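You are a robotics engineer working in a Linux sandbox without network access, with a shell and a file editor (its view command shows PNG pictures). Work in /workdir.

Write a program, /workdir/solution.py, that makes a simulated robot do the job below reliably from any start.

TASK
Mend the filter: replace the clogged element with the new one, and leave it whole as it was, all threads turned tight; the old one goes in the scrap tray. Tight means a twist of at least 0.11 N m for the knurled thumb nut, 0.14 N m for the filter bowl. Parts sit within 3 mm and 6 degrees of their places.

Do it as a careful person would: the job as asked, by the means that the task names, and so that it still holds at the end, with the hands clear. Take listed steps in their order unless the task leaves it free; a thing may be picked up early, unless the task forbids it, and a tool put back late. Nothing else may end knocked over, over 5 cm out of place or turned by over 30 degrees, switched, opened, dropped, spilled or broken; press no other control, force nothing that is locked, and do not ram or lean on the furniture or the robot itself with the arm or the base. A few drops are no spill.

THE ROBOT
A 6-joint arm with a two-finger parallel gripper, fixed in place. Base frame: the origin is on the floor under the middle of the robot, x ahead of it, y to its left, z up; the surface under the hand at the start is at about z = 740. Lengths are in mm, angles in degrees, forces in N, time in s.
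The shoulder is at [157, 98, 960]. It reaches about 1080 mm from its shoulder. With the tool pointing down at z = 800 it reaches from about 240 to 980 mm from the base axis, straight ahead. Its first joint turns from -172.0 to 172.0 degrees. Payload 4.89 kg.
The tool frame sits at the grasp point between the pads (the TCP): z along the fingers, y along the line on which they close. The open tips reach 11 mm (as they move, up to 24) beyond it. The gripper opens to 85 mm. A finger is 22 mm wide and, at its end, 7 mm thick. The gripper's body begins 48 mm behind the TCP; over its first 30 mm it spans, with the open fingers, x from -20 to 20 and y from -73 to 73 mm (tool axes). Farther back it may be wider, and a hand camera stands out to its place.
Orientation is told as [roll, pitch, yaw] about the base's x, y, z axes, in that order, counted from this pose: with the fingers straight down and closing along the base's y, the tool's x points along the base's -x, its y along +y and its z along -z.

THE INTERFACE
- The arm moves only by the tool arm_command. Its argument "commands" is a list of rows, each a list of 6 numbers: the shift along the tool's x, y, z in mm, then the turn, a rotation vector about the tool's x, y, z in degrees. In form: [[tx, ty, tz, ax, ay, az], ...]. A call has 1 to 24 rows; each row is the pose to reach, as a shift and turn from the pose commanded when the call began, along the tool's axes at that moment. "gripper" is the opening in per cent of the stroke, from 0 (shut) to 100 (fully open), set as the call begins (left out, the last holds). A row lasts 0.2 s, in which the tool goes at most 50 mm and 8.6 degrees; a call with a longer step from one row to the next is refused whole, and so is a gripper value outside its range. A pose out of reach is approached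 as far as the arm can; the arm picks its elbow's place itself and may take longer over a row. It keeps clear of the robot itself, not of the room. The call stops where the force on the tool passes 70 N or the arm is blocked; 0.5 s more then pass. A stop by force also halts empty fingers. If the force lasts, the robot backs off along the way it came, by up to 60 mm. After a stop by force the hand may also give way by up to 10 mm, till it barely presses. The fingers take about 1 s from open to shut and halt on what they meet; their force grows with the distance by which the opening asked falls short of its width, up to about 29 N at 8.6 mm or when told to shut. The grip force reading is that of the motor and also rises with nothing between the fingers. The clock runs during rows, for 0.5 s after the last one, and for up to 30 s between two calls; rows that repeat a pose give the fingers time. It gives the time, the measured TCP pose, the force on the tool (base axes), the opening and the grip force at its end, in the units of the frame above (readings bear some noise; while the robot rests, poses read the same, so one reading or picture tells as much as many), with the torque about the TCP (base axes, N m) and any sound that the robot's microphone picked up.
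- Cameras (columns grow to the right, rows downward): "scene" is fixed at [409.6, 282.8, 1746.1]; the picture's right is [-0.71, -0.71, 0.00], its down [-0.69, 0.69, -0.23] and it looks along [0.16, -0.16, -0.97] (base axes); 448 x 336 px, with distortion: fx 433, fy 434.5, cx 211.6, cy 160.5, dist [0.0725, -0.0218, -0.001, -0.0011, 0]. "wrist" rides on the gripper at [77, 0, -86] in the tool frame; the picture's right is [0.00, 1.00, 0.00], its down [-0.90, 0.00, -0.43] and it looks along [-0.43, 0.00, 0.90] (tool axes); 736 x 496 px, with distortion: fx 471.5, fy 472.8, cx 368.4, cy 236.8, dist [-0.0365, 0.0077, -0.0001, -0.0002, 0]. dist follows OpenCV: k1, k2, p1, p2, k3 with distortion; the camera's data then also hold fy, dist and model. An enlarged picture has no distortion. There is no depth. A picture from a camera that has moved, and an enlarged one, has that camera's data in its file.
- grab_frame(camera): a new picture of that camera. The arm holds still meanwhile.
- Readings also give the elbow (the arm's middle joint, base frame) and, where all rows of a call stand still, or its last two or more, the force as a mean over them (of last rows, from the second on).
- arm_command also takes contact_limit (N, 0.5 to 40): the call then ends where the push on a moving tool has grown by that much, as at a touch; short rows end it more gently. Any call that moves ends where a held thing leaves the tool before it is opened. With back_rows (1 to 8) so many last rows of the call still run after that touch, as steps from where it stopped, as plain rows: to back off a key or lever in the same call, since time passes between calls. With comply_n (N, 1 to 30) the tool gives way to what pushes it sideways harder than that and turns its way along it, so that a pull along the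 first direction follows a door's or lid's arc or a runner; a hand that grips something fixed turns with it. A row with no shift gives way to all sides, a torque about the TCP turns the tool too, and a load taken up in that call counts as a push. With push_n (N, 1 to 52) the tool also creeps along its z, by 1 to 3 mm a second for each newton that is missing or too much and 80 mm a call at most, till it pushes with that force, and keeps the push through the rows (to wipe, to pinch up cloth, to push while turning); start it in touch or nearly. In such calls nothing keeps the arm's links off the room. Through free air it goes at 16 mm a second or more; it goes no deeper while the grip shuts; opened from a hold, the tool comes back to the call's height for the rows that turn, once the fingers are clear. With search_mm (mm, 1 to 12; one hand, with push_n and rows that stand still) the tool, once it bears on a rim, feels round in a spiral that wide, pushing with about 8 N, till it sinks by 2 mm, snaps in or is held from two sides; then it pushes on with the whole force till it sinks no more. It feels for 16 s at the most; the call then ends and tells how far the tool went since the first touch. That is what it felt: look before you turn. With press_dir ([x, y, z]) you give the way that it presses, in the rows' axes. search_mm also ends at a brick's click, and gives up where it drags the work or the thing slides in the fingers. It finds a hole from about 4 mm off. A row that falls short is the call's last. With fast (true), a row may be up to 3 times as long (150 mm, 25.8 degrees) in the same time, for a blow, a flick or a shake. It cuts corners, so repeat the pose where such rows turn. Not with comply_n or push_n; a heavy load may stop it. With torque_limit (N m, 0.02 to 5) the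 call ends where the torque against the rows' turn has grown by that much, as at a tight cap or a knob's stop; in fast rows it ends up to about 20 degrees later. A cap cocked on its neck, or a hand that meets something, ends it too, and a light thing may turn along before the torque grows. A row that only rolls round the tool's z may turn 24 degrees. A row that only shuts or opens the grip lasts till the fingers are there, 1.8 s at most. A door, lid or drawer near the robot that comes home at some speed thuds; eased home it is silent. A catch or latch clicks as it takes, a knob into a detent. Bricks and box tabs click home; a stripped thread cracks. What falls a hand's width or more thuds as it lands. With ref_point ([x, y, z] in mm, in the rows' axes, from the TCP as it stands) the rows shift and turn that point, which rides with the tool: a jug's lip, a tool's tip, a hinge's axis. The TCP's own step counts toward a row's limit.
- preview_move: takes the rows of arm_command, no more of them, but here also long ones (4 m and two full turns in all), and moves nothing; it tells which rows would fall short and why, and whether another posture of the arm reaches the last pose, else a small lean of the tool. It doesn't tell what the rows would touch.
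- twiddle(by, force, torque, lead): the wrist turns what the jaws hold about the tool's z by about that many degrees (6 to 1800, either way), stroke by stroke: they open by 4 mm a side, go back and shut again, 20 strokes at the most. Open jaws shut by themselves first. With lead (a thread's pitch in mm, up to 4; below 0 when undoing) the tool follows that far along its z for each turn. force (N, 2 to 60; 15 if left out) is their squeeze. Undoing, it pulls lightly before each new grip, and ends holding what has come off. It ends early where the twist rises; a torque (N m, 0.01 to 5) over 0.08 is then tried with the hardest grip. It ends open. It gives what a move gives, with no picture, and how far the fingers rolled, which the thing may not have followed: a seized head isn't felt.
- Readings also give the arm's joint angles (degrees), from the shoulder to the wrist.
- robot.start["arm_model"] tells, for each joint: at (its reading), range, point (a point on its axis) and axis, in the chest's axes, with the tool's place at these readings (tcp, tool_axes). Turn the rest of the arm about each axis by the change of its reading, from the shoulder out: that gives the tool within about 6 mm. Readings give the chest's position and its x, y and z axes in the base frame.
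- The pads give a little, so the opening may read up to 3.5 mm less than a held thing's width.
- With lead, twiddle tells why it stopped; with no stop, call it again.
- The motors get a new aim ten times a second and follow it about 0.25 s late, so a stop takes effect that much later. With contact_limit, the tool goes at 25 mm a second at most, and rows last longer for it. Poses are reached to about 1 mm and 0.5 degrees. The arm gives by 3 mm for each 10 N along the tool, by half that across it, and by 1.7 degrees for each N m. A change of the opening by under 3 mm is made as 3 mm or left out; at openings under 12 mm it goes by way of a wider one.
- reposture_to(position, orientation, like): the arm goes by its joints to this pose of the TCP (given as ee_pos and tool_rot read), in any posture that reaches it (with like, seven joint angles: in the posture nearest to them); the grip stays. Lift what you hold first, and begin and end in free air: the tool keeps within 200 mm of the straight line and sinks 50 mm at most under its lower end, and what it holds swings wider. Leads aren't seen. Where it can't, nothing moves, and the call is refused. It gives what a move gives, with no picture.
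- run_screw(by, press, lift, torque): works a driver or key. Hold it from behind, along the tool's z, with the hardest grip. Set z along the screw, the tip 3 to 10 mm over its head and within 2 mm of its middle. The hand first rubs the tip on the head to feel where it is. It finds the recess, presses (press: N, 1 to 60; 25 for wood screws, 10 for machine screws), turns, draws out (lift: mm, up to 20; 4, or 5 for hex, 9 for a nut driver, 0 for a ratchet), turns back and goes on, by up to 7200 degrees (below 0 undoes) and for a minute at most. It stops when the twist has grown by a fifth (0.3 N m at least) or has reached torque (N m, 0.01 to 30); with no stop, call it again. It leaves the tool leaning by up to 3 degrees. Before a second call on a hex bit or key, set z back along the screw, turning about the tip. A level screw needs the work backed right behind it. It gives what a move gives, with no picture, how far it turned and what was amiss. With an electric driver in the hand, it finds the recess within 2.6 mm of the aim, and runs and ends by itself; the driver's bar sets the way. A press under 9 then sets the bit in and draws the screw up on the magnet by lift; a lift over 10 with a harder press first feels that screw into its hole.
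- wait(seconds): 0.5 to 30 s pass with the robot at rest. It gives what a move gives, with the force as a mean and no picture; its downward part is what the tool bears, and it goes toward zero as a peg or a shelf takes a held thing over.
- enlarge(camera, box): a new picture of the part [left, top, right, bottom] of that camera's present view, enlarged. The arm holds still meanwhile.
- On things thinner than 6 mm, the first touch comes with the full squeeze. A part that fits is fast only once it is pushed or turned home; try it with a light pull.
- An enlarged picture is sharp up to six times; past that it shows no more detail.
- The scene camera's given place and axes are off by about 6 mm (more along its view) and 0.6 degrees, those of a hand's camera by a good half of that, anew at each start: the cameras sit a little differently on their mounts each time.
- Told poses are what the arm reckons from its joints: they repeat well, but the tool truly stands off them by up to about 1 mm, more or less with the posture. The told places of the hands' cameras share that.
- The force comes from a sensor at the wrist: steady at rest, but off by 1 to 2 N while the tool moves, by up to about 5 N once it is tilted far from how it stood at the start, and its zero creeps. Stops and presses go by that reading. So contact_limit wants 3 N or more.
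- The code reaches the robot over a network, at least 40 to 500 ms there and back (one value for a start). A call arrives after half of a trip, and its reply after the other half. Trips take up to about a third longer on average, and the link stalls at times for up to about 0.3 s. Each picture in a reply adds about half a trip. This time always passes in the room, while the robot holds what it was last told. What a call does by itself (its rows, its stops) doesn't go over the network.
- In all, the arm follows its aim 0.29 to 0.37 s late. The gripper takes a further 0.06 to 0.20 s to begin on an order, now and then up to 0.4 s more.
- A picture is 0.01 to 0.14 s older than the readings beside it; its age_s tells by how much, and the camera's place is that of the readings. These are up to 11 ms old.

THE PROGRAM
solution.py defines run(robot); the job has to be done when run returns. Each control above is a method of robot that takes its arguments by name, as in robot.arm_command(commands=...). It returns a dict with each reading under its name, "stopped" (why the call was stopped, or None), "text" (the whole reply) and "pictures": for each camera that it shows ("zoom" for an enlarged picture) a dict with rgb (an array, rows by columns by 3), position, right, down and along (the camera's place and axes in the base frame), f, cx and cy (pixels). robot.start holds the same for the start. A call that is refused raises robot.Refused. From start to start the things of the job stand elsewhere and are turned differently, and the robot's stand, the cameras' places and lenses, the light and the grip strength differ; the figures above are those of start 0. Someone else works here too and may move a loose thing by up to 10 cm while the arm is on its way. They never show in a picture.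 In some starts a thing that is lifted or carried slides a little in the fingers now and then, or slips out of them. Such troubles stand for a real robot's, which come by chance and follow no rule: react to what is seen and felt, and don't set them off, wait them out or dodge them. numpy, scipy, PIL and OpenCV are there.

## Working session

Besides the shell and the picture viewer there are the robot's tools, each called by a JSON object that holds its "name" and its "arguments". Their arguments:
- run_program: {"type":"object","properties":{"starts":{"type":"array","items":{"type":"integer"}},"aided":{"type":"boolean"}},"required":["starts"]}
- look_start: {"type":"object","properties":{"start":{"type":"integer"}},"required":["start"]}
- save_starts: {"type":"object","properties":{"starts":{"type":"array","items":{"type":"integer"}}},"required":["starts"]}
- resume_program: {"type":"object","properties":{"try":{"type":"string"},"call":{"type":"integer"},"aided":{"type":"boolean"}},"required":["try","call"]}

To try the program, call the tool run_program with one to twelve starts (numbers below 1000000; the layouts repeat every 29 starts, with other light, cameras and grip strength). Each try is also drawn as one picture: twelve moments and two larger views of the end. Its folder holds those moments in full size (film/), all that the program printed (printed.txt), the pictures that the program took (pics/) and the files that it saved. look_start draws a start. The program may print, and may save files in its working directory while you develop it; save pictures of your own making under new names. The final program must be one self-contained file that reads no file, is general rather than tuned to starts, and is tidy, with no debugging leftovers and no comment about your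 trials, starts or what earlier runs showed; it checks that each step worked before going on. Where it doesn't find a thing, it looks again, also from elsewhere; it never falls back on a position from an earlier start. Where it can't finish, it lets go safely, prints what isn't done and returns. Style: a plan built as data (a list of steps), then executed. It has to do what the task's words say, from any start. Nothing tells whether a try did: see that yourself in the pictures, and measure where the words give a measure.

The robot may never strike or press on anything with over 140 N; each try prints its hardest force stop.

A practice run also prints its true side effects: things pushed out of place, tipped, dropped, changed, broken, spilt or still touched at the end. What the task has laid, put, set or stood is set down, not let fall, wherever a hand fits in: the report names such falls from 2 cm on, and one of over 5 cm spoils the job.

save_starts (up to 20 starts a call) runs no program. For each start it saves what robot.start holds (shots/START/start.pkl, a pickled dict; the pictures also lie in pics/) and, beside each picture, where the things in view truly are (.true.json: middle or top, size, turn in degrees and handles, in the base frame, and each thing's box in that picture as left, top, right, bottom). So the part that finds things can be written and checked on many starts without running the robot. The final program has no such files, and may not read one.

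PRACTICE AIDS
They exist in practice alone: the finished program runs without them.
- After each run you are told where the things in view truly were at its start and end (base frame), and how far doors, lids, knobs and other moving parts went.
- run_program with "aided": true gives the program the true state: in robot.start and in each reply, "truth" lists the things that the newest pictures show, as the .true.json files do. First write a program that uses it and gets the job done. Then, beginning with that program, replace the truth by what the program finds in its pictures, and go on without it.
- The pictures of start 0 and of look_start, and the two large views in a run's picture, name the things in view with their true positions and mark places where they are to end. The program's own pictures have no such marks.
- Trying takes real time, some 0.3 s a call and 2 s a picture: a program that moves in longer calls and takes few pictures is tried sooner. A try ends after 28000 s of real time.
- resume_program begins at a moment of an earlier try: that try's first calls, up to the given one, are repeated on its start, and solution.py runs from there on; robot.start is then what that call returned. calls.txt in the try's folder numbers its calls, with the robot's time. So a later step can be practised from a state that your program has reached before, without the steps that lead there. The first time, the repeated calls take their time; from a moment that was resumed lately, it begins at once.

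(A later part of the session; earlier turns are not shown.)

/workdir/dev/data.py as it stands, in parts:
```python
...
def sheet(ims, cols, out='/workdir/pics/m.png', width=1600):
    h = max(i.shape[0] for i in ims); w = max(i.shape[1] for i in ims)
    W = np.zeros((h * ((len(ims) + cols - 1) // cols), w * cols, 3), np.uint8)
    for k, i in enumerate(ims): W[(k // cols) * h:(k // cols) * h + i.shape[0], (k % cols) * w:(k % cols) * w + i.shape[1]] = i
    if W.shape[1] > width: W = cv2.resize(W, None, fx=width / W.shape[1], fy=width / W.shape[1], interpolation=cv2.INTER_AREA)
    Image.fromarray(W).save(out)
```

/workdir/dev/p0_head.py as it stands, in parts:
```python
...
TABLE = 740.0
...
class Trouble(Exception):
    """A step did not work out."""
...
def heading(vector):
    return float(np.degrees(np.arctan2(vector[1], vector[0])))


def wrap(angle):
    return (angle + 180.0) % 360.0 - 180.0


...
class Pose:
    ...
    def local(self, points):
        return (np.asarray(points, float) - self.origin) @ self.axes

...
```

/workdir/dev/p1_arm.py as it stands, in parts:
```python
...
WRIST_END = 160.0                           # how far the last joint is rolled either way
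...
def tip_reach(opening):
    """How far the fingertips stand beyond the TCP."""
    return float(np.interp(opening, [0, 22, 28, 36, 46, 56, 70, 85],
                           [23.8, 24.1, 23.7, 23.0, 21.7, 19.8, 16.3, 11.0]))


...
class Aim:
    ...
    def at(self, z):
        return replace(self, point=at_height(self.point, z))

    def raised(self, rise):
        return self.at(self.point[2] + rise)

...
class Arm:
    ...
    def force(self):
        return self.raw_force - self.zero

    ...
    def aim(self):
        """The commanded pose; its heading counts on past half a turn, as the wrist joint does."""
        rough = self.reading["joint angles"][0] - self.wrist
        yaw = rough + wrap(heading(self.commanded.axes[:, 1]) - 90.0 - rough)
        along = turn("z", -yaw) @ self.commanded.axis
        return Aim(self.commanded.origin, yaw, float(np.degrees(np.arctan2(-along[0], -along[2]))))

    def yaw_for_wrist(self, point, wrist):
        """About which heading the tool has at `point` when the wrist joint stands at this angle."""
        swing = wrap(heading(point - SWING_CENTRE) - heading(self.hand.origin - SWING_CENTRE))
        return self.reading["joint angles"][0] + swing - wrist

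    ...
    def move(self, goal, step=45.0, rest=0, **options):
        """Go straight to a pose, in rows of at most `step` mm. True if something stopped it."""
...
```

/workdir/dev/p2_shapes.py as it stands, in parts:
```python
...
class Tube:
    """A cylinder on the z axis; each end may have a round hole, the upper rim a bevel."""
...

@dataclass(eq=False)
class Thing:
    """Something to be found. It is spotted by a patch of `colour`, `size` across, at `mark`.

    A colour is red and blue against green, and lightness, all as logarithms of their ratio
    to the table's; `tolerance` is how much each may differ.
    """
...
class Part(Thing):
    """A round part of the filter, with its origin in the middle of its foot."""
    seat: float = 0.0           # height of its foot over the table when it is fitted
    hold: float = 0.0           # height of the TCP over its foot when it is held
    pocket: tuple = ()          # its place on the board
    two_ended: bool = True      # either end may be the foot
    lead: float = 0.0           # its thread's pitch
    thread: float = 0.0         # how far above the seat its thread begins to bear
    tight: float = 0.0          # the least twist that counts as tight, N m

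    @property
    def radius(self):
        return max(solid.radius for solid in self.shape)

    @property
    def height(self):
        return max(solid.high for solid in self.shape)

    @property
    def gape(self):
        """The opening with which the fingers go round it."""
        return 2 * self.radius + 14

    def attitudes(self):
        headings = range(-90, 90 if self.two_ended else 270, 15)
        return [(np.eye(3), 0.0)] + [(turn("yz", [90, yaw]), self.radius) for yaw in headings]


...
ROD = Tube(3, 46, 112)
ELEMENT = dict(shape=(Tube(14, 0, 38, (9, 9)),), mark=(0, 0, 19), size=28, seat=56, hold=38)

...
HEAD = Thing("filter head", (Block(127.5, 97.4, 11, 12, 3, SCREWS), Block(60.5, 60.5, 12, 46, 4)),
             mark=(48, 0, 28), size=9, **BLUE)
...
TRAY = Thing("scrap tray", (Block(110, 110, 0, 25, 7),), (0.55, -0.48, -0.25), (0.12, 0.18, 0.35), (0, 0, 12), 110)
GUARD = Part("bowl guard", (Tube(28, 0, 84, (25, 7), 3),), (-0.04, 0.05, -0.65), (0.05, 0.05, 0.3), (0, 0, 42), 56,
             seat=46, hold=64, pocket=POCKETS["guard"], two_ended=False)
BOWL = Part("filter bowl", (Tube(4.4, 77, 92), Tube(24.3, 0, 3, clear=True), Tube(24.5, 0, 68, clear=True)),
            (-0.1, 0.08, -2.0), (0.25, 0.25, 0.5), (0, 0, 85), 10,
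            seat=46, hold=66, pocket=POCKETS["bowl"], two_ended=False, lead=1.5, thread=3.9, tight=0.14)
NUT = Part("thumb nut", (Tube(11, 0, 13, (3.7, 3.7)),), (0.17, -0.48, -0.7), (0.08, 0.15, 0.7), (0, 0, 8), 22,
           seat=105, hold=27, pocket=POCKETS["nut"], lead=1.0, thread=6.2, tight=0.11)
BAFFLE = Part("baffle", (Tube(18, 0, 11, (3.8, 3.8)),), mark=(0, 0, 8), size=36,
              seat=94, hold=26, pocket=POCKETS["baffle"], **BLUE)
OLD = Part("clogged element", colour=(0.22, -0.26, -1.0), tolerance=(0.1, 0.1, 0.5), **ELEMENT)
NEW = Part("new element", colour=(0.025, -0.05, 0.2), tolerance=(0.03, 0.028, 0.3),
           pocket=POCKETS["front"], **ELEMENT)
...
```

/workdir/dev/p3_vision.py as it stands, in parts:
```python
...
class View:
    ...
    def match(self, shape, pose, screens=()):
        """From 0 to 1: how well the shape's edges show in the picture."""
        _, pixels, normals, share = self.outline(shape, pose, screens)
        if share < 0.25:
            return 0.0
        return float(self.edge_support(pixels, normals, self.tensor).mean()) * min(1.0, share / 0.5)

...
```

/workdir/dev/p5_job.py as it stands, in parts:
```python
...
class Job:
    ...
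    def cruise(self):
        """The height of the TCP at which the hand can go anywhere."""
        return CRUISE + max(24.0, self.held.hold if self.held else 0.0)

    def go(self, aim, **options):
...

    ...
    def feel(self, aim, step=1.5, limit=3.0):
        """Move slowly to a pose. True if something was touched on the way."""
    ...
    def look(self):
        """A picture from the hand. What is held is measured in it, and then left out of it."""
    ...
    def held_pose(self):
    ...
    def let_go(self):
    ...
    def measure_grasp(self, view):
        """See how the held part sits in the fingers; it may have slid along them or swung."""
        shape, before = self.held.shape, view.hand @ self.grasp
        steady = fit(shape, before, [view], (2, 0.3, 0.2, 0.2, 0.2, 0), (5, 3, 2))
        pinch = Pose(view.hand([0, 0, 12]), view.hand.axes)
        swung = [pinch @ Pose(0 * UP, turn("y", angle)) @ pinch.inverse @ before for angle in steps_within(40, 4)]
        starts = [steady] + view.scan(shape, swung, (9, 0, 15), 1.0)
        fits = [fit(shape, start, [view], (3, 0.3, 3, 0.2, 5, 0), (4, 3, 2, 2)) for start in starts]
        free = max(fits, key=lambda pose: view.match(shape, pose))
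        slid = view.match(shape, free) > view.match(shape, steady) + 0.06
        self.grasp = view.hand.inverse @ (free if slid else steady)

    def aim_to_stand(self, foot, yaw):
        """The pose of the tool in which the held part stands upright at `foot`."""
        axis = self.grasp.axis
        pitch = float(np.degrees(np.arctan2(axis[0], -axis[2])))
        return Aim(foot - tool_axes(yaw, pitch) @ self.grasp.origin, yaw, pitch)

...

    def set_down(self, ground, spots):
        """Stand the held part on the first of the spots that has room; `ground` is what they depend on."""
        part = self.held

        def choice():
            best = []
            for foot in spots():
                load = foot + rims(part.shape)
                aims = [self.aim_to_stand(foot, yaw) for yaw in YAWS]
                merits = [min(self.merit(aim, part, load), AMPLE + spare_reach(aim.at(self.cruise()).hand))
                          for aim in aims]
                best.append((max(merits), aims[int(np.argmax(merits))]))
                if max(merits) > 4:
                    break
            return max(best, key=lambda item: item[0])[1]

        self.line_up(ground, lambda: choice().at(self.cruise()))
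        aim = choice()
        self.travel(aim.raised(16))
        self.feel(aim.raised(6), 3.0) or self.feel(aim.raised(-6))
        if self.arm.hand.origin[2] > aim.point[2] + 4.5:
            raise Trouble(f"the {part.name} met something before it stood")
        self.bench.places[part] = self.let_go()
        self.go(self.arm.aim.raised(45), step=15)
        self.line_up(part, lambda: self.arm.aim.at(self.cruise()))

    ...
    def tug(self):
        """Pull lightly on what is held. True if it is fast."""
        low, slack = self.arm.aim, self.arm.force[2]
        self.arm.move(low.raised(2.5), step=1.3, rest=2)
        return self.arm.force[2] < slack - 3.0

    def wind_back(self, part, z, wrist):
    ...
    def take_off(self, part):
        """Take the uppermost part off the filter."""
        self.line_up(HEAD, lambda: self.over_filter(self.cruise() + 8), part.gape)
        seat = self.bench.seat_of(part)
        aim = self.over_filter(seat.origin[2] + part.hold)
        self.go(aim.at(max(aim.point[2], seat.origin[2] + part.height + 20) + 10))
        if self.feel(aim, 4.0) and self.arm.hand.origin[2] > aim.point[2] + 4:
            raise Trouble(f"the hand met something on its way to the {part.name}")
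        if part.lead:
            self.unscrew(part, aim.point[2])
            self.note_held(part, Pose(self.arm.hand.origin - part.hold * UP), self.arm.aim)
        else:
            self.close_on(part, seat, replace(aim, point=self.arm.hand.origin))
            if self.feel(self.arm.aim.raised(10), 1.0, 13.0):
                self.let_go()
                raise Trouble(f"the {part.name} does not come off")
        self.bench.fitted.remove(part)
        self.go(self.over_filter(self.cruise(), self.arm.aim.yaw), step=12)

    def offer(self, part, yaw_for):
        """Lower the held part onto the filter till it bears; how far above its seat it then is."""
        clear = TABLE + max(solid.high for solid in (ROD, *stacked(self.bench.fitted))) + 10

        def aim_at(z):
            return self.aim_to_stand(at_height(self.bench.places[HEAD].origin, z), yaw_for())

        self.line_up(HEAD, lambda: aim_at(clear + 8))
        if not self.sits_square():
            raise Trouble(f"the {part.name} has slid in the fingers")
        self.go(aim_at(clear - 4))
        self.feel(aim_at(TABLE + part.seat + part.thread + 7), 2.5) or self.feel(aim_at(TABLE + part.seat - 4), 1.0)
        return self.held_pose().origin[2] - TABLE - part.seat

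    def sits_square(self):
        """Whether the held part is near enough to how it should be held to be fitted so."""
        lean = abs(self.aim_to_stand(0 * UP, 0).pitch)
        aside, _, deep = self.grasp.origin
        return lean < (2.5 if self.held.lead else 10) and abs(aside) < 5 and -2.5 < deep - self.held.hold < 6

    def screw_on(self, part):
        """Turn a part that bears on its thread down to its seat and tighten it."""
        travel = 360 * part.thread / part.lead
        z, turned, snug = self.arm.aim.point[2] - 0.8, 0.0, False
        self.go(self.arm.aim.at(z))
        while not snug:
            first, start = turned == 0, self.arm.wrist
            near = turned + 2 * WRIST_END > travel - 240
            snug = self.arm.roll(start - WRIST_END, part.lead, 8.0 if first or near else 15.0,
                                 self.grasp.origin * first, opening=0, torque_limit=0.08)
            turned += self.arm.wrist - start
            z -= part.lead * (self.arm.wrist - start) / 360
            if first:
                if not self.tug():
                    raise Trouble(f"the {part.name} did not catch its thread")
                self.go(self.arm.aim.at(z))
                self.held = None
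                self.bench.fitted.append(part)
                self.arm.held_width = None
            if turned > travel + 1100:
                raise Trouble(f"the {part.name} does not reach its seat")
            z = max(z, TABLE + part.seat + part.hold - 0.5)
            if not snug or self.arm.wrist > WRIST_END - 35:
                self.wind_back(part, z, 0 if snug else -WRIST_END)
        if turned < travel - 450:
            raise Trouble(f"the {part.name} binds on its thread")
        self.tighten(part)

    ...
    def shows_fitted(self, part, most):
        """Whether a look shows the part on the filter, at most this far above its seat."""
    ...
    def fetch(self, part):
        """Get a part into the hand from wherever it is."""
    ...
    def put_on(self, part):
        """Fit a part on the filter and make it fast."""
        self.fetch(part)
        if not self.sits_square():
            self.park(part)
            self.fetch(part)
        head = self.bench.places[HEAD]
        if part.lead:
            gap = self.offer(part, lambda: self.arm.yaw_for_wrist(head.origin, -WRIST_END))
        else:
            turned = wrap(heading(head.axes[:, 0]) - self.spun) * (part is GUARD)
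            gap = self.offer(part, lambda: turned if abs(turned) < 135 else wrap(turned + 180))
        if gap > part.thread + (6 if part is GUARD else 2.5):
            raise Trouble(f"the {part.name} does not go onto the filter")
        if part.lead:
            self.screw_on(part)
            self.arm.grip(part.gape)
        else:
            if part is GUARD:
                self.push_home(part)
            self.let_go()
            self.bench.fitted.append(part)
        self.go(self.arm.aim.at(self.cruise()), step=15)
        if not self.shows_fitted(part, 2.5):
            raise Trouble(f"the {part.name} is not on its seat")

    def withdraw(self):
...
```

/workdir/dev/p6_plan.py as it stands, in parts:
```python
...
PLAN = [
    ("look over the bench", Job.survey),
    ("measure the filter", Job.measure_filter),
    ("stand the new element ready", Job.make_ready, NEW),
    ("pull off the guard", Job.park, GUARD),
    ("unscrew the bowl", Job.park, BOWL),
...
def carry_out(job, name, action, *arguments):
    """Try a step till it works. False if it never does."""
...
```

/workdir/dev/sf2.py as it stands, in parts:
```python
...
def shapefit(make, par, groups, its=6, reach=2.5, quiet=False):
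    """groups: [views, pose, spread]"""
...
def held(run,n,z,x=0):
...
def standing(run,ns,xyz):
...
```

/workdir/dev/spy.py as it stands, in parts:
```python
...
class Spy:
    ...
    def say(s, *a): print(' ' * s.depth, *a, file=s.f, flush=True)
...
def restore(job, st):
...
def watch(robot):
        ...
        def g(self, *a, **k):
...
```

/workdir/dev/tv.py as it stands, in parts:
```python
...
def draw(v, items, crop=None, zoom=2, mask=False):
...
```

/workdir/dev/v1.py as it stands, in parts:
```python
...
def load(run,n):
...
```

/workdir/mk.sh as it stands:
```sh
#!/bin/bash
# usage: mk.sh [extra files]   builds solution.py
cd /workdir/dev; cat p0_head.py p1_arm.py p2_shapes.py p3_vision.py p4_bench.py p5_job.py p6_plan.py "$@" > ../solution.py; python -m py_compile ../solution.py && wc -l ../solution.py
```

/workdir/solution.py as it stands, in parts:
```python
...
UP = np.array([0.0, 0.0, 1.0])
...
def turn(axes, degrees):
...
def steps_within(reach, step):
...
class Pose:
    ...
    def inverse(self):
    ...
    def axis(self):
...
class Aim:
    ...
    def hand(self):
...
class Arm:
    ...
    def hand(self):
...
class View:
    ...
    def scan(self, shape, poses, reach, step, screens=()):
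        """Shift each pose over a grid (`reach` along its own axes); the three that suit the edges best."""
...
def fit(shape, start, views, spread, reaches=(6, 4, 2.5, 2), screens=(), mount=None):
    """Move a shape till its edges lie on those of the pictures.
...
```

View /workdir/pics/m.png

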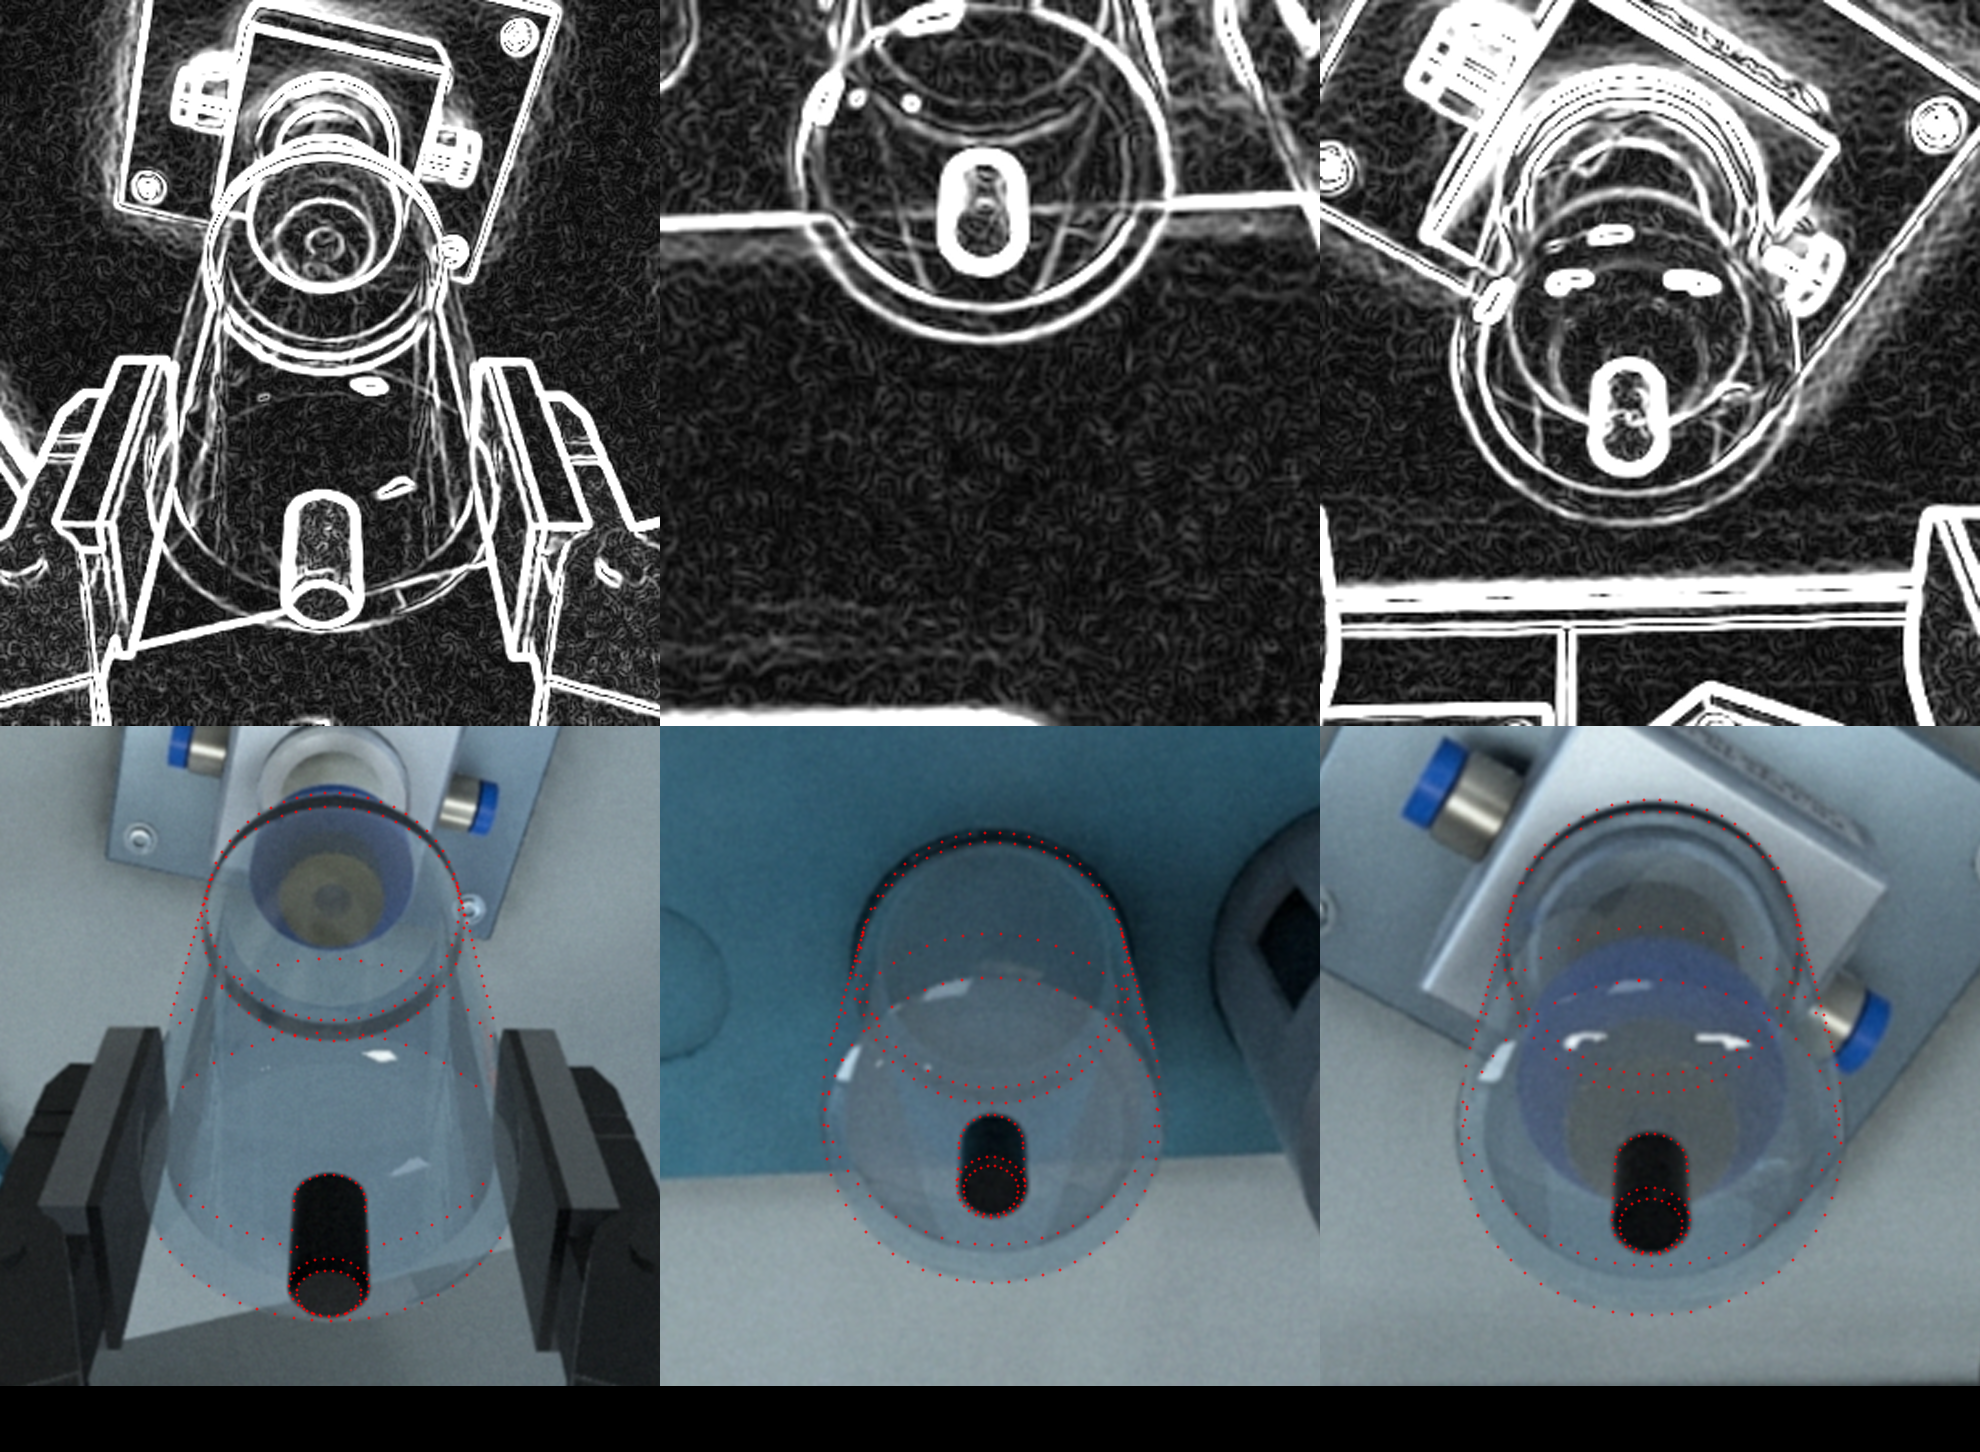

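```bash
cd /workdir/dev; cat > sf3.py <<'E'
from sf2 import *
R='016_start0'
G=[held(R,70,65.9),held(R,260,75.6),held(R,264,75.6),held(R,285,69.6),standing(R,[77,156,175,194,248,251],[630,424.6,752]),standing(R,[271,273,276],[629.5,424.4,752]),standing(R,[52],[686.2,139.2,786])]
K=Tube(4.4,78.8,92.7,bevel=.9)
mk=lambda rr,rh,ir,i0,i1,tr,tz:(K,Tube(rr,0,rh,clear=True),Tube(ir,i0,i1,clear=True),Tube(tr,tz-.01,tz,clear=True))
par=dict(rr=24.7,rh=7.3,ir=20.7,i0=1,i1=74,tr=23.2,tz=76.8)
shapefit(mk,par,G,8,quiet=True); print([ ([round(v.match(mk(**par),g[3]),2) for v in g[0]]) for g in G])
mk=lambda rr,rh,ir,i0,i1,tr,t0,tz:(K,Tube(rr,0,rh,clear=True),Tube(ir,i0,i1,clear=True),Tube(tr,t0,tz,clear=True))
par=dict(rr=24.7,rh=7.3,ir=20.7,i0=1,i1=74,tr=23.7,t0=9,tz=75.8)
shapefit(mk,par,G,8,quiet=True); print([ ([round(v.match(mk(**par),g[3]),2) for v in g[0]]) for g in G])
mk=lambda rr,ir,i0,i1,tr,t0,tz:(K,Tube(rr,0,t0,clear=True),Tube(ir,i0,i1,clear=True),Tube(tr,t0,tz,clear=True))
par=dict(rr=24.7,ir=20.7,i0=1,i1=74,tr=23.7,t0=7.5,tz=75.8)
shapefit(mk,par,G,8,quiet=True); print([ ([round(v.match(mk(**par),g[3]),2) for v in g[0]]) for g in G])
sheet([draw(v,[(mk(**par),g[3])],660,z) for g,k,z in ((G[1],0,2),(G[4],4,3),(G[6],0,3)) for v in g[0][k:k+1]],3,width=1500)
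E
python sf3.py
```

```text
{'rr': 24.79, 'rh': 7.43, 'ir': 21.03, 'i0': 0.33, 'i1': 72.39, 'tr': 23.2, 'tz': 76.67} 0.222
[[0.62], [0.67], [0.72], [0.66], [0.57, 0.6, 0.64, 0.64, 0.64, 0.59], [0.59, 0.64, 0.59], [0.6]]
{'rr': 24.79, 'rh': 7.35, 'ir': 21.04, 'i0': 0.24, 'i1': 72.32, 'tr': 23.69, 't0': 9.26, 'tz': 75.81} 0.197
[[0.62], [0.64], [0.67], [0.63], [0.52, 0.61, 0.62, 0.62, 0.56, 0.54], [0.54, 0.57, 0.54], [0.56]]
{'rr': 24.79, 'ir': 21.04, 'i0': 0.27, 'i1': 72.2, 'tr': 24.39, 't0': 7.42, 'tz': 75.01} 0.197
[[0.65], [0.68], [0.72], [0.66], [0.54, 0.63, 0.64, 0.65, 0.58, 0.58], [0.56, 0.58, 0.57], [0.59]]
```

```bash
cd /workdir/dev; cat > sf4.py <<'E'
from sf2 import *
R='016_start0'
mk=lambda r,h,hole,bev,lo:(Tube(r,lo,h,(hole,hole),bev),)
G=[held(R,113,27.2),held(R,204,30),standing(R,[120,137,156,175,194,196],[549,425,752])]
for g in G[:2]: g[2]=(.5,.3,.5,0,0,0)
par=dict(r=10.8,h=13.2,hole=3.4,bev=0,lo=0)
shapefit(mk,par,G,8,quiet=True); print([ (np.round(g[1].local(g[3].origin),2),[round(v.match(mk(**par),g[3]),2) for v in g[0]]) for g in G])
ims=[draw(v,[(mk(**par),g[3])],660,z) for g,k,z in ((G[0],0,6),(G[1],0,6),(G[2],5,6)) for v in g[0][k:k+1]]
G=[held(R,130,26),held(R,185,26.2),standing(R,[137,156,175,177],[546,490,752])]
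for g in G[:2]: g[2]=(.5,.3,.5,0,0,0)
par=dict(r=18,h=11.2,hole=3.4,bev=0,lo=0)
shapefit(mk,par,G,8,quiet=True); print([ (np.round(g[1].local(g[3].origin),2),[round(v.match(mk(**par),g[3]),2) for v in g[0]]) for g in G])
ims+=[draw(v,[(mk(**par),g[3])],660,z) for g,k,z in ((G[0],0,4),(G[1],0,4),(G[2],3,4)) for v in g[0][k:k+1]]
sheet(ims,3,width=2000)
E
python sf4.py
```

```text
{'r': 10.75, 'h': 13.22, 'hole': 3.4, 'bev': -0.03, 'lo': -0.76} 0.221
[(array([ 0.44, -0.05,  0.27]), [0.57]), (array([0.28, 0.08, 0.27]), [0.64]), (array([0.24, 0.14, 0.  ]), [0.95, 0.94, 0.92, 0.94, 0.95, 0.78])]
{'r': 18.0, 'h': 11.08, 'hole': 3.27, 'bev': -0.03, 'lo': 1.39} 0.302
[(array([-0.02, -0.19,  0.09]), [0.76]), (array([ 0.19, -0.14, -0.14]), [0.67]), (array([ 0.15, -0.1 ,  0.  ]), [0.94, 0.89, 0.94, 0.88])]
```

View /workdir/pics/m.png

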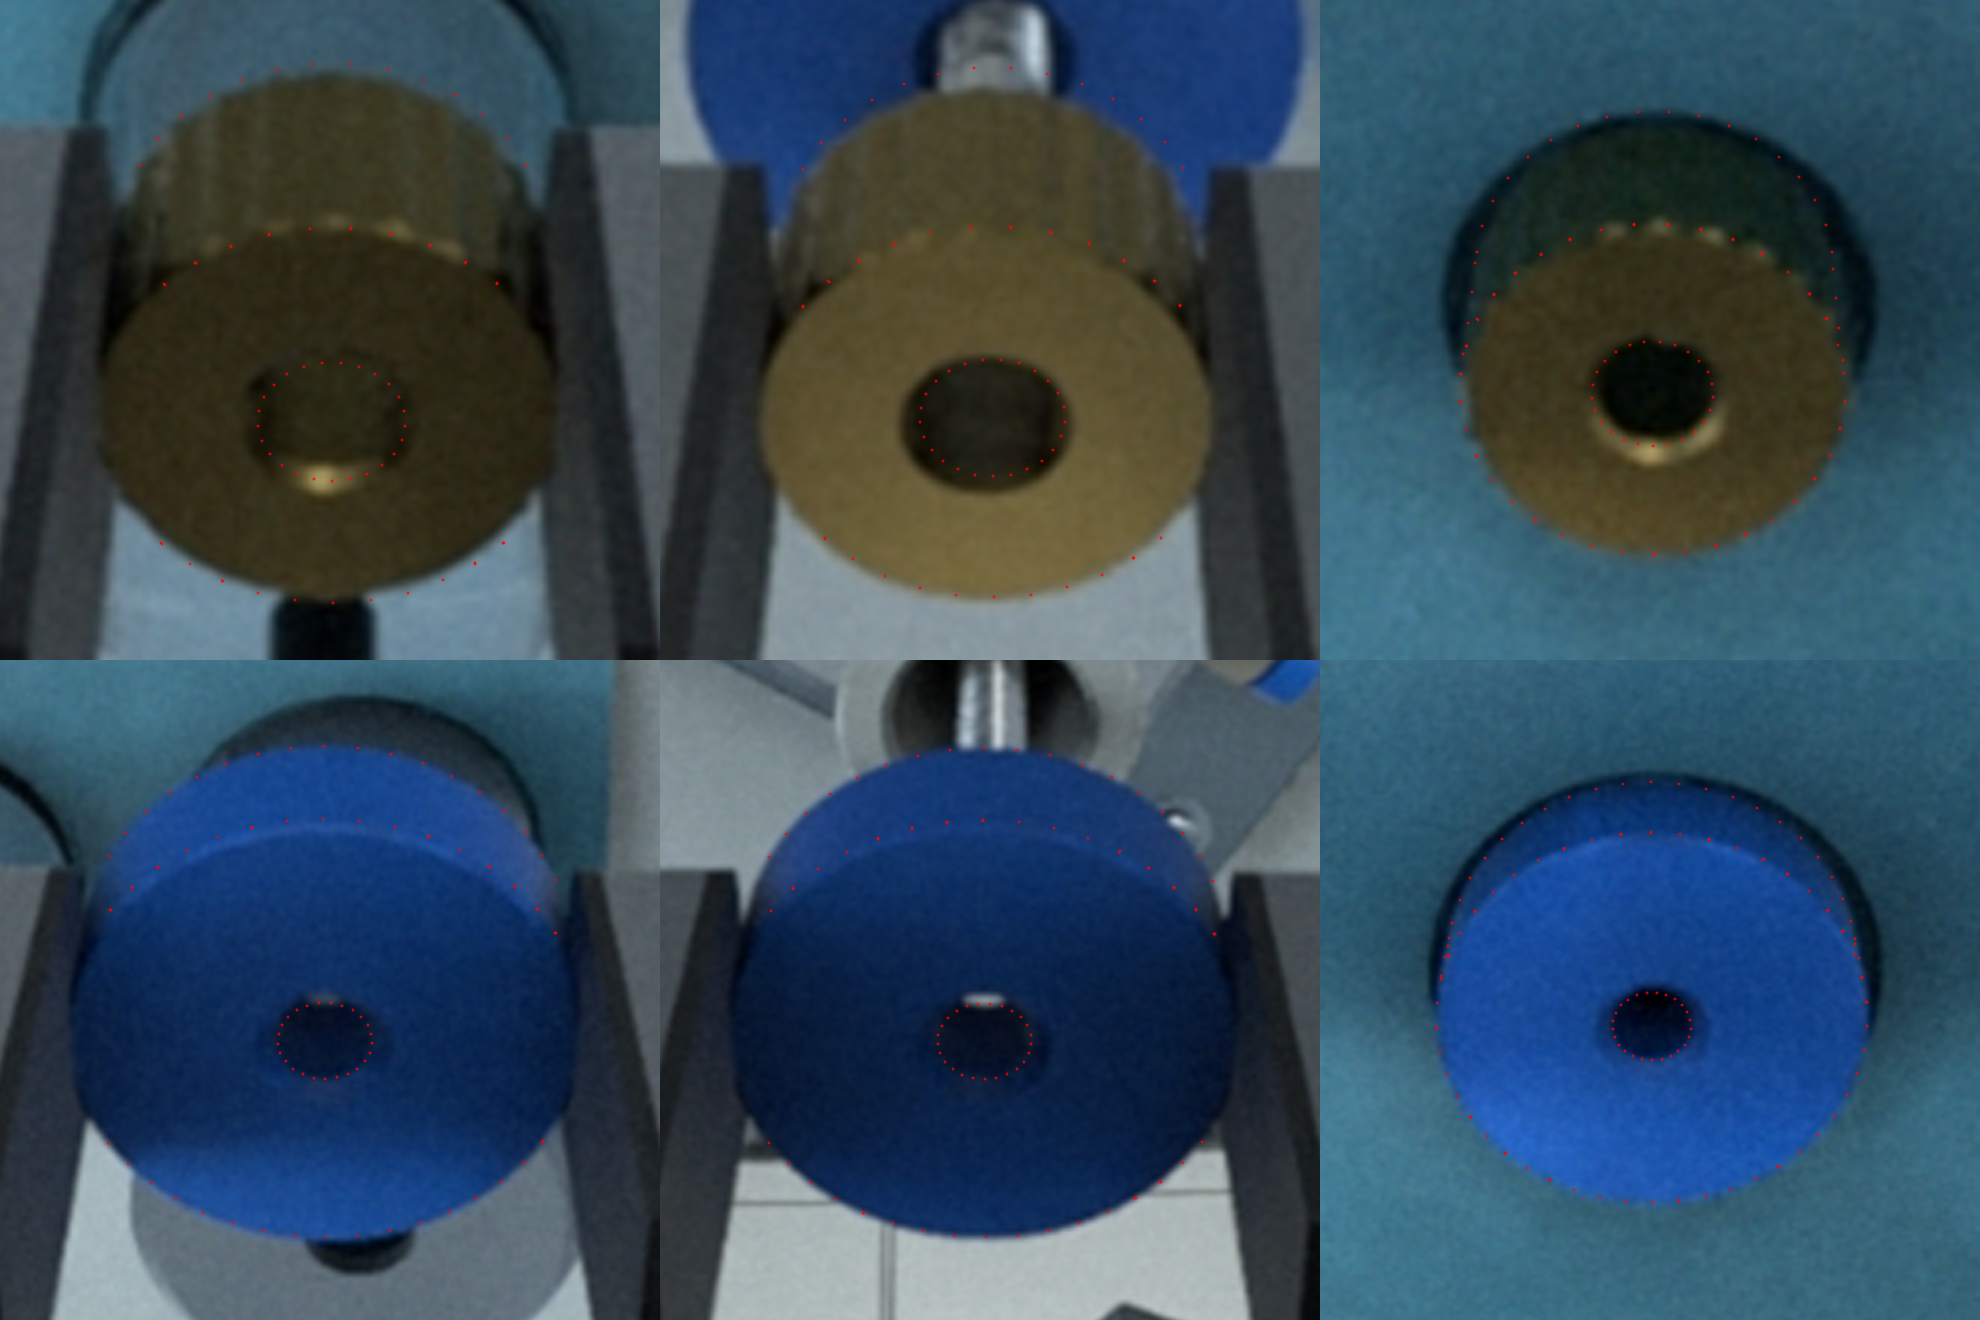

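```bash
cd /workdir/dev; ls -l --time-style=full-iso ../runs/016_start0/snap_003* ../runs/016_start0/snap_335* ../runs/016_start0/film.png ../runs/016_start0/solution.py | awk '{print $7,$9}'
python - <<'E'
import re
s=open('p2_shapes.py').read()
s=s.replace('''BOWL = Part("filter bowl", (Tube(4.4, 77, 92), Tube(24.3, 0, 3, clear=True), Tube(24.5, 0, 68, clear=True)),''','''BOWL = Part("filter bowl", (Tube(4.4, 78.8, 92.7, bevel=0.9), Tube(24.8, 0, 7.4, clear=True),
                            Tube(24.8, 7.4, 62.6, clear=True), Tube(23.2, 76.7, 76.8, clear=True)),''')
s=s.replace("(Tube(11, 0, 13, (3.7, 3.7)),)","(Tube(10.7, 1.2, 13, (3.8, 3.8)),)")
s=s.replace("(Tube(18, 0, 11, (3.8, 3.8)),)","(Tube(17.9, 1.4, 11, (3.4, 3.4)),)")
s=s.replace("Tube(28, 0, 84, (25, 7), 3)","Tube(28, 0, 84.2, (25, 6.8), 3)").replace("(Tube(14, 0, 38, (9, 9)),)","(Tube(14, 0, 37.8, (8.8, 8.8)),)")
s=s.replace("\n\n\n\n@dataclass(eq=False)\nclass Thing","\n\n\n@dataclass(eq=False)\nclass Thing")
open('p2_shapes.py','w').write(s)
E
cat > t7.py <<'E'
from v1 import *
R='016_start0'
for n,part,z in ((25,NEW,38.3),(166,NEW,38.6),(42,GUARD,64.2),(70,BOWL,65.9),(260,BOWL,75.6),(264,BOWL,75.6),(285,BOWL,69.6),(113,NUT,27.2),(204,NUT,30),(130,BAFFLE,26),(185,BAFFLE,26.2),(147,OLD,37.8)):
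    v=load(R,n); shape=part.shape; before=v.hand@Pose(np.array([0,0,part.hold]),turn('y',180))
    starts=v.scan(shape,[before@Pose(-6*UP)],(0,0,8),0.5)
    st=fit(shape,starts[0],[v],(0.1,0.3,3,0,0,0),(3,2,2))
    pinch = Pose(v.hand([0, 0, 12]), v.hand.axes)
    swung = [pinch @ Pose(0 * UP, turn("y", angle)) @ pinch.inverse @ before for angle in steps_within(40, 4)]
    fits = [fit(shape, start, [v], (3, 0.3, 3, 0.2, 5, 0), (4, 3, 2, 2)) for start in [st]+v.scan(shape, swung, (9, 0, 15), 1.0)]
    fr=max(fits,key=lambda p:v.match(shape,p))
    g=v.hand.inverse@st; f=v.hand.inverse@fr
    print(part.name,n,z,'steady',np.round(g.origin,2),round(v.match(shape,st),2),'free',np.round(f.origin,2),round(np.degrees(np.arctan2(f.axis[0],-f.axis[2])),1),round(v.match(shape,fr),2))
E
python t7.py
```

```text
00:00:00.000000000 ../runs/016_start0/film.png
22:21:54.374343890 ../runs/016_start0/snap_003_survey-_survey.pkl
22:34:51.489900376 ../runs/016_start0/snap_335_give_up-_line_up.pkl
22:21:49.682738415 ../runs/016_start0/solution.py
new element 25 38.3 steady [-0.   -0.16 37.78] 0.75 free [-0.62 -0.19 37.6 ] 1.7 0.78
new element 166 38.6 steady [ 0.   -0.17 38.32] 0.62 free [-0.33 -0.21 38.17] 0.8 0.63
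bowl guard 42 64.2 steady [-2.000e-02 -2.000e-01  6.372e+01] 0.83 free [-0.17 -0.15 63.71] 0.1 0.84
filter bowl 70 65.9 steady [-4.000e-02 -1.700e-01  6.561e+01] 0.65 free [-0.41 -0.22 65.39] 0.6 0.71
filter bowl 260 75.6 steady [-0.   -0.21 75.23] 0.68 free [-4.000e-02 -1.800e-01  7.524e+01] 0.0 0.68
filter bowl 264 75.6 steady [-1.000e-02 -2.300e-01  7.528e+01] 0.73 free [-6.000e-02 -1.700e-01  7.533e+01] 0.0 0.73
filter bowl 285 69.6 steady [ 2.000e-02 -2.200e-01  6.944e+01] 0.68 free [ 0.55 -0.22 69.33] -0.3 0.69
thumb nut 113 27.2 steady [ 0.   -0.   26.12] 0.6 free [ 2.77 -0.07 23.09] -2.3 0.65
thumb nut 204 30 steady [-0.   -0.15 28.86] 0.84 free [ 1.56 -0.14 27.47] -3.5 0.87
baffle 130 26 steady [ 1.000e-02 -1.400e-01  2.593e+01] 0.78 free [ 1.11 -0.1  24.57] -0.8 0.78
baffle 185 26.2 steady [ 0.   -0.14 25.99] 0.68 free [-0.11 -0.15 26.12] 0.5 0.68
clogged element 147 37.8 steady [-1.000e-02 -1.700e-01  3.843e+01] 0.73 free [-0.11 -0.18 37.87] 1.6 0.77
```

```bash
cd /workdir/dev; sed -n '244,248p' ../runs/016_start0/calls.txt | cut -c1-150
python - <<'E'
s=open('p5_job.py').read()
def rep(a,b):
    global s
    assert s.count(a)==1,(s.count(a),a)
    s=s.replace(a,b)
rep(s[s.index('        """See how the held part sits'):s.index('    def aim_to_stand')],'''        """See how the held part sits in the fingers: it may have slid along its axis, or even swung."""
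        shape, before = self.held.shape, view.hand @ self.grasp
        starts = view.scan(shape, [before @ Pose(-6 * UP)], (0, 0, 8), 0.5) or [before]
        slid = fit(shape, starts[0], [view], (0.1, 0.3, 3, 0, 0, 0), (3, 2, 2))
        pinch = Pose(view.hand([0, 0, 12]), view.hand.axes)
        turned = [pinch @ Pose(0 * UP, turn("y", angle)) @ pinch.inverse @ before for angle in steps_within(40, 4)]
        fits = [fit(shape, start, [view], (3, 0.3, 3, 0.2, 5, 0), (4, 3, 2, 2))
                for start in [slid] + view.scan(shape, turned, (9, 0, 15), 1.0)]
        swung = max(fits, key=lambda pose: view.match(shape, pose))
        self.grasp = view.hand.inverse @ (swung if view.match(shape, swung) > view.match(shape, slid) + 0.12 else slid)

''')
rep('''        self.feel(aim.raised(6), 3.0) or self.feel(aim.raised(-6))
        if self.arm.hand.origin[2] > aim.point[2] + 4.5:
            raise Trouble(f"the {part.name} met something before it stood")
''','''        self.lower_onto(aim, 4.0)
''')
rep('''    def set_down(self, ground, spots):''','''    def lower_onto(self, aim, slack):
        """Lower the held part till it bears, which it should do at `aim`, or at most `slack` higher."""
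        highest = (aim.hand @ self.grasp).origin[2] + slack
        if not (self.feel(aim.raised(7), 2.5) or self.feel(aim.raised(-6), 1.0)):
            raise Trouble(f"the {self.held.name} finds nothing to rest on")
        if self.held_pose().origin[2] > highest:
            self.look()
        if self.held_pose().origin[2] > highest:
            raise Trouble(f"the {self.held.name} meets something above its place")

    def set_down(self, ground, spots):''')
rep('''        """Lower the held part onto the filter till it bears; how far above its seat it then is."""''','''        """Lower the held part onto the filter till it bears on its seat, thread or catch."""''')
rep('''        self.feel(aim_at(TABLE + part.seat + part.thread + 7), 2.5) or self.feel(aim_at(TABLE + part.seat - 4), 1.0)
        return self.held_pose().origin[2] - TABLE - part.seat
''','''        self.lower_onto(aim_at(TABLE + part.seat + part.thread), 6.0 if part is GUARD else 2.8)
''')
rep('''        return lean < (2.5 if self.held.lead else 10) and abs(aside) < 5 and -2.5 < deep - self.held.hold < 6''',
'''        overlap = self.held.wall + tip_reach(2 * self.held.radius) - deep
        return lean < (2.5 if self.held.lead else 10) and abs(aside) < 5 and deep > self.held.hold - 2.5 and overlap > 3''')
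rep('''                self.arm.held_width = None
            if turned''','''                self.arm.held_width = None
            if turned''')
rep('''            z -= part.lead * (self.arm.wrist - start) / 360
            if first:
                if not self.tug():
                    raise Trouble(f"the {part.name} did not catch its thread")
                self.go(self.arm.aim.at(z))
''','''            z = TABLE + part.seat + part.hold + max(part.thread - part.lead * turned / 360, 0.0)
            if first:
                if not self.tug():
                    raise Trouble(f"the {part.name} did not catch its thread")
''')
rep('''            z = max(z, TABLE + part.seat + part.hold - 0.5)
''','')
rep('''        z, turned, snug = self.arm.aim.point[2] - 0.8, 0.0, False
        self.go(self.arm.aim.at(z))
''','''        turned, snug = 0.0, False
        self.go(self.arm.aim.raised(-0.8))
''')
rep('''        return self.arm.force[2] < slack - 3.0
''','''        fast = self.arm.force[2] < slack - 3.0 or self.feel(low.raised(10), 1.0, 5.0)
        if fast:
            self.arm.move(low, step=1.3)
        return fast
''')
rep('''        if part.lead:
            gap = self.offer(part,''','''        if part.lead:
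            self.offer(part,''')
rep('''            gap = self.offer(part, lambda: turned''','''            self.offer(part, lambda: turned''')
rep('''        if gap > part.thread + (6 if part is GUARD else 2.5):
            raise Trouble(f"the {part.name} does not go onto the filter")
''','')
open('p5_job.py','w').write(s)
s=open('p2_shapes.py').read()
rep('''    @property
    def gape(self):''','''    @property
    def wall(self):
        """The height up to which it has its full width."""
        return max(solid.high - solid.bevel for solid in self.shape if solid.radius == self.radius)

    @property
    def gape(self):''')
open('p2_shapes.py','w').write(s)
E
cat > mkres.py <<'E'
import sys,pickle,subprocess,numpy as np
run,call,body=sys.argv[1],int(sys.argv[2]),sys.argv[3]
def plain(x):
    if isinstance(x,dict): return {k:plain(v) for k,v in x.items()}
    if isinstance(x,(list,tuple)): return [plain(v) for v in x]
    if isinstance(x,(np.ndarray,np.generic)): return x.tolist()
    return x
import glob
f=glob.glob(f'../runs/{run}/state_{call:03d}.pkl')
st=pickle.load(open(f[0],'rb')) if f else pickle.load(open(glob.glob(f'../runs/{run}/snap_{call:03d}*')[0],'rb'))['state']
b=open(body).read() if body.endswith('.py') else f'def rest(job,s):\n    for step in PLAN[{body}]:\n        if not carry_out(job,*step): break\n'
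open('res.py','w').write(f'\nSTATE={plain(st)!r}\n{b}\ndef run(robot):\n    s=watch(robot); s.n+={call}; job=Job(s); restore(job,STATE); rest(job,s)\n')
subprocess.run(['/workdir/mk.sh','spy.py','res.py'])
E
cat > x1.py <<'E'
def rest(job,s):
    arm=job.arm; head=job.bench.places[HEAD]
    job.fetch(BOWL)
    job.offer(BOWL, lambda: arm.yaw_for_wrist(head.origin, -WRIST_END))
    s.say('slow lift')
    low=arm.aim
    for k in range(1,9): arm.move(low.raised(k),rest=2)
    job.feel(low.raised(20),1.5,5.0)
    carry_out(job,*PLAN[11])
    job.fetch(GUARD)
    for off in (45,0):
        turned = wrap(heading(head.axes[:, 0]) - job.spun)+off
        job.offer(GUARD, lambda: turned)
        low=arm.aim
        for k in range(1,14):
            arm.move(low.raised(-k),rest=2)
            if arm.force[2]>24: break
        job.look()
        low=arm.aim
        if off:
            for k in range(1,16): arm.move(low.raised(k),rest=2)
            job.feel(low.raised(30),2,13)
    job.let_go(); job.bench.fitted.append(GUARD)
    job.go(arm.aim.at(job.cruise()),step=15)
    job.shows_fitted(GUARD,2.5)
    job.withdraw()
E
python mkres.py 016_start0 246 x1.py
```

```text
244 482.6 s arm_command
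245 486.2 s arm_command
246 486.4 s grab_frame
247 488.9 s arm_command
248 489.0 s grab_frame
1360 ../solution.py
```

{"name": "resume_program", "arguments": {"try": "016_start0", "call": 246, "aided": true}}

```text
start 0: the program crashed; ended at 675 s after 103 calls; force stops 0; side effects: filter guard is still touched; picture: runs/017_start0/film.png
truly, at the start (base frame, mm): filter head middle [686.0, 140.0, 796.0], turned -121.0 degrees; new element middle [534.0, 428.0, 773.0], turned -107.0 degrees; filter bowl middle [686.0, 140.0, 833.0], turned -121.0 degrees; bowl guard middle [686.0, 140.0, 828.0], turned -121.0 degrees; scrap tray top [549.0, -48.0, 744.0], turned -78.0 degrees; scrap tray middle [549.0, -48.0, 752.0], turned -78.0 degrees
truly, at the end (base frame, mm): filter head middle [686.0, 139.0, 796.0], turned -121.0 degrees; new element middle [686.0, 139.0, 815.0], turned -107.0 degrees; baffle disc middle [686.0, 140.0, 839.0], turned -124.0 degrees; knurled thumb nut middle [686.0, 139.0, 851.0], turned -48.0 degrees; filter bowl middle [686.0, 139.0, 833.0], turned 138.0 degrees; bowl guard middle [686.0, 139.0, 938.0], turned -122.0 degrees; clogged element middle [549.0, -48.0, 763.0], turned -125.0 degrees; scrap tray top [549.0, -48.0, 744.0], turned -78.0 degrees; air filter leaflet middle [909.0, 228.0, 873.0], turned -88.0 degrees; scrap tray middle [549.0, -48.0, 752.0], turned -78.0 degrees; filter service board middle [590.0, 423.0, 747.0], turned -87.0 degrees
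Traceback (most recent call last):
  File "solution.py", line 1360, in run
    s=watch(robot); s.n+=246; job=Job(s); restore(job,STATE); rest(job,s)
                                                              ~~~~^^^^^^^
  File "solution.py", line 1344, in rest
    job.offer(GUARD, lambda: turned)
    ~~~~~~~~~^^^^^^^^^^^^^^^^^^^^^^^
  File "solution.py", line 1302, in g
    try: r = f(self, *a, **k)
             ~^^^^^^^^^^^^^^^
  File "solution.py", line 1022, in offer
    raise Trouble(f"the {part.name} has slid in the fingers")
<run_path>.Trouble: the bowl guard has slid in the fingers
```

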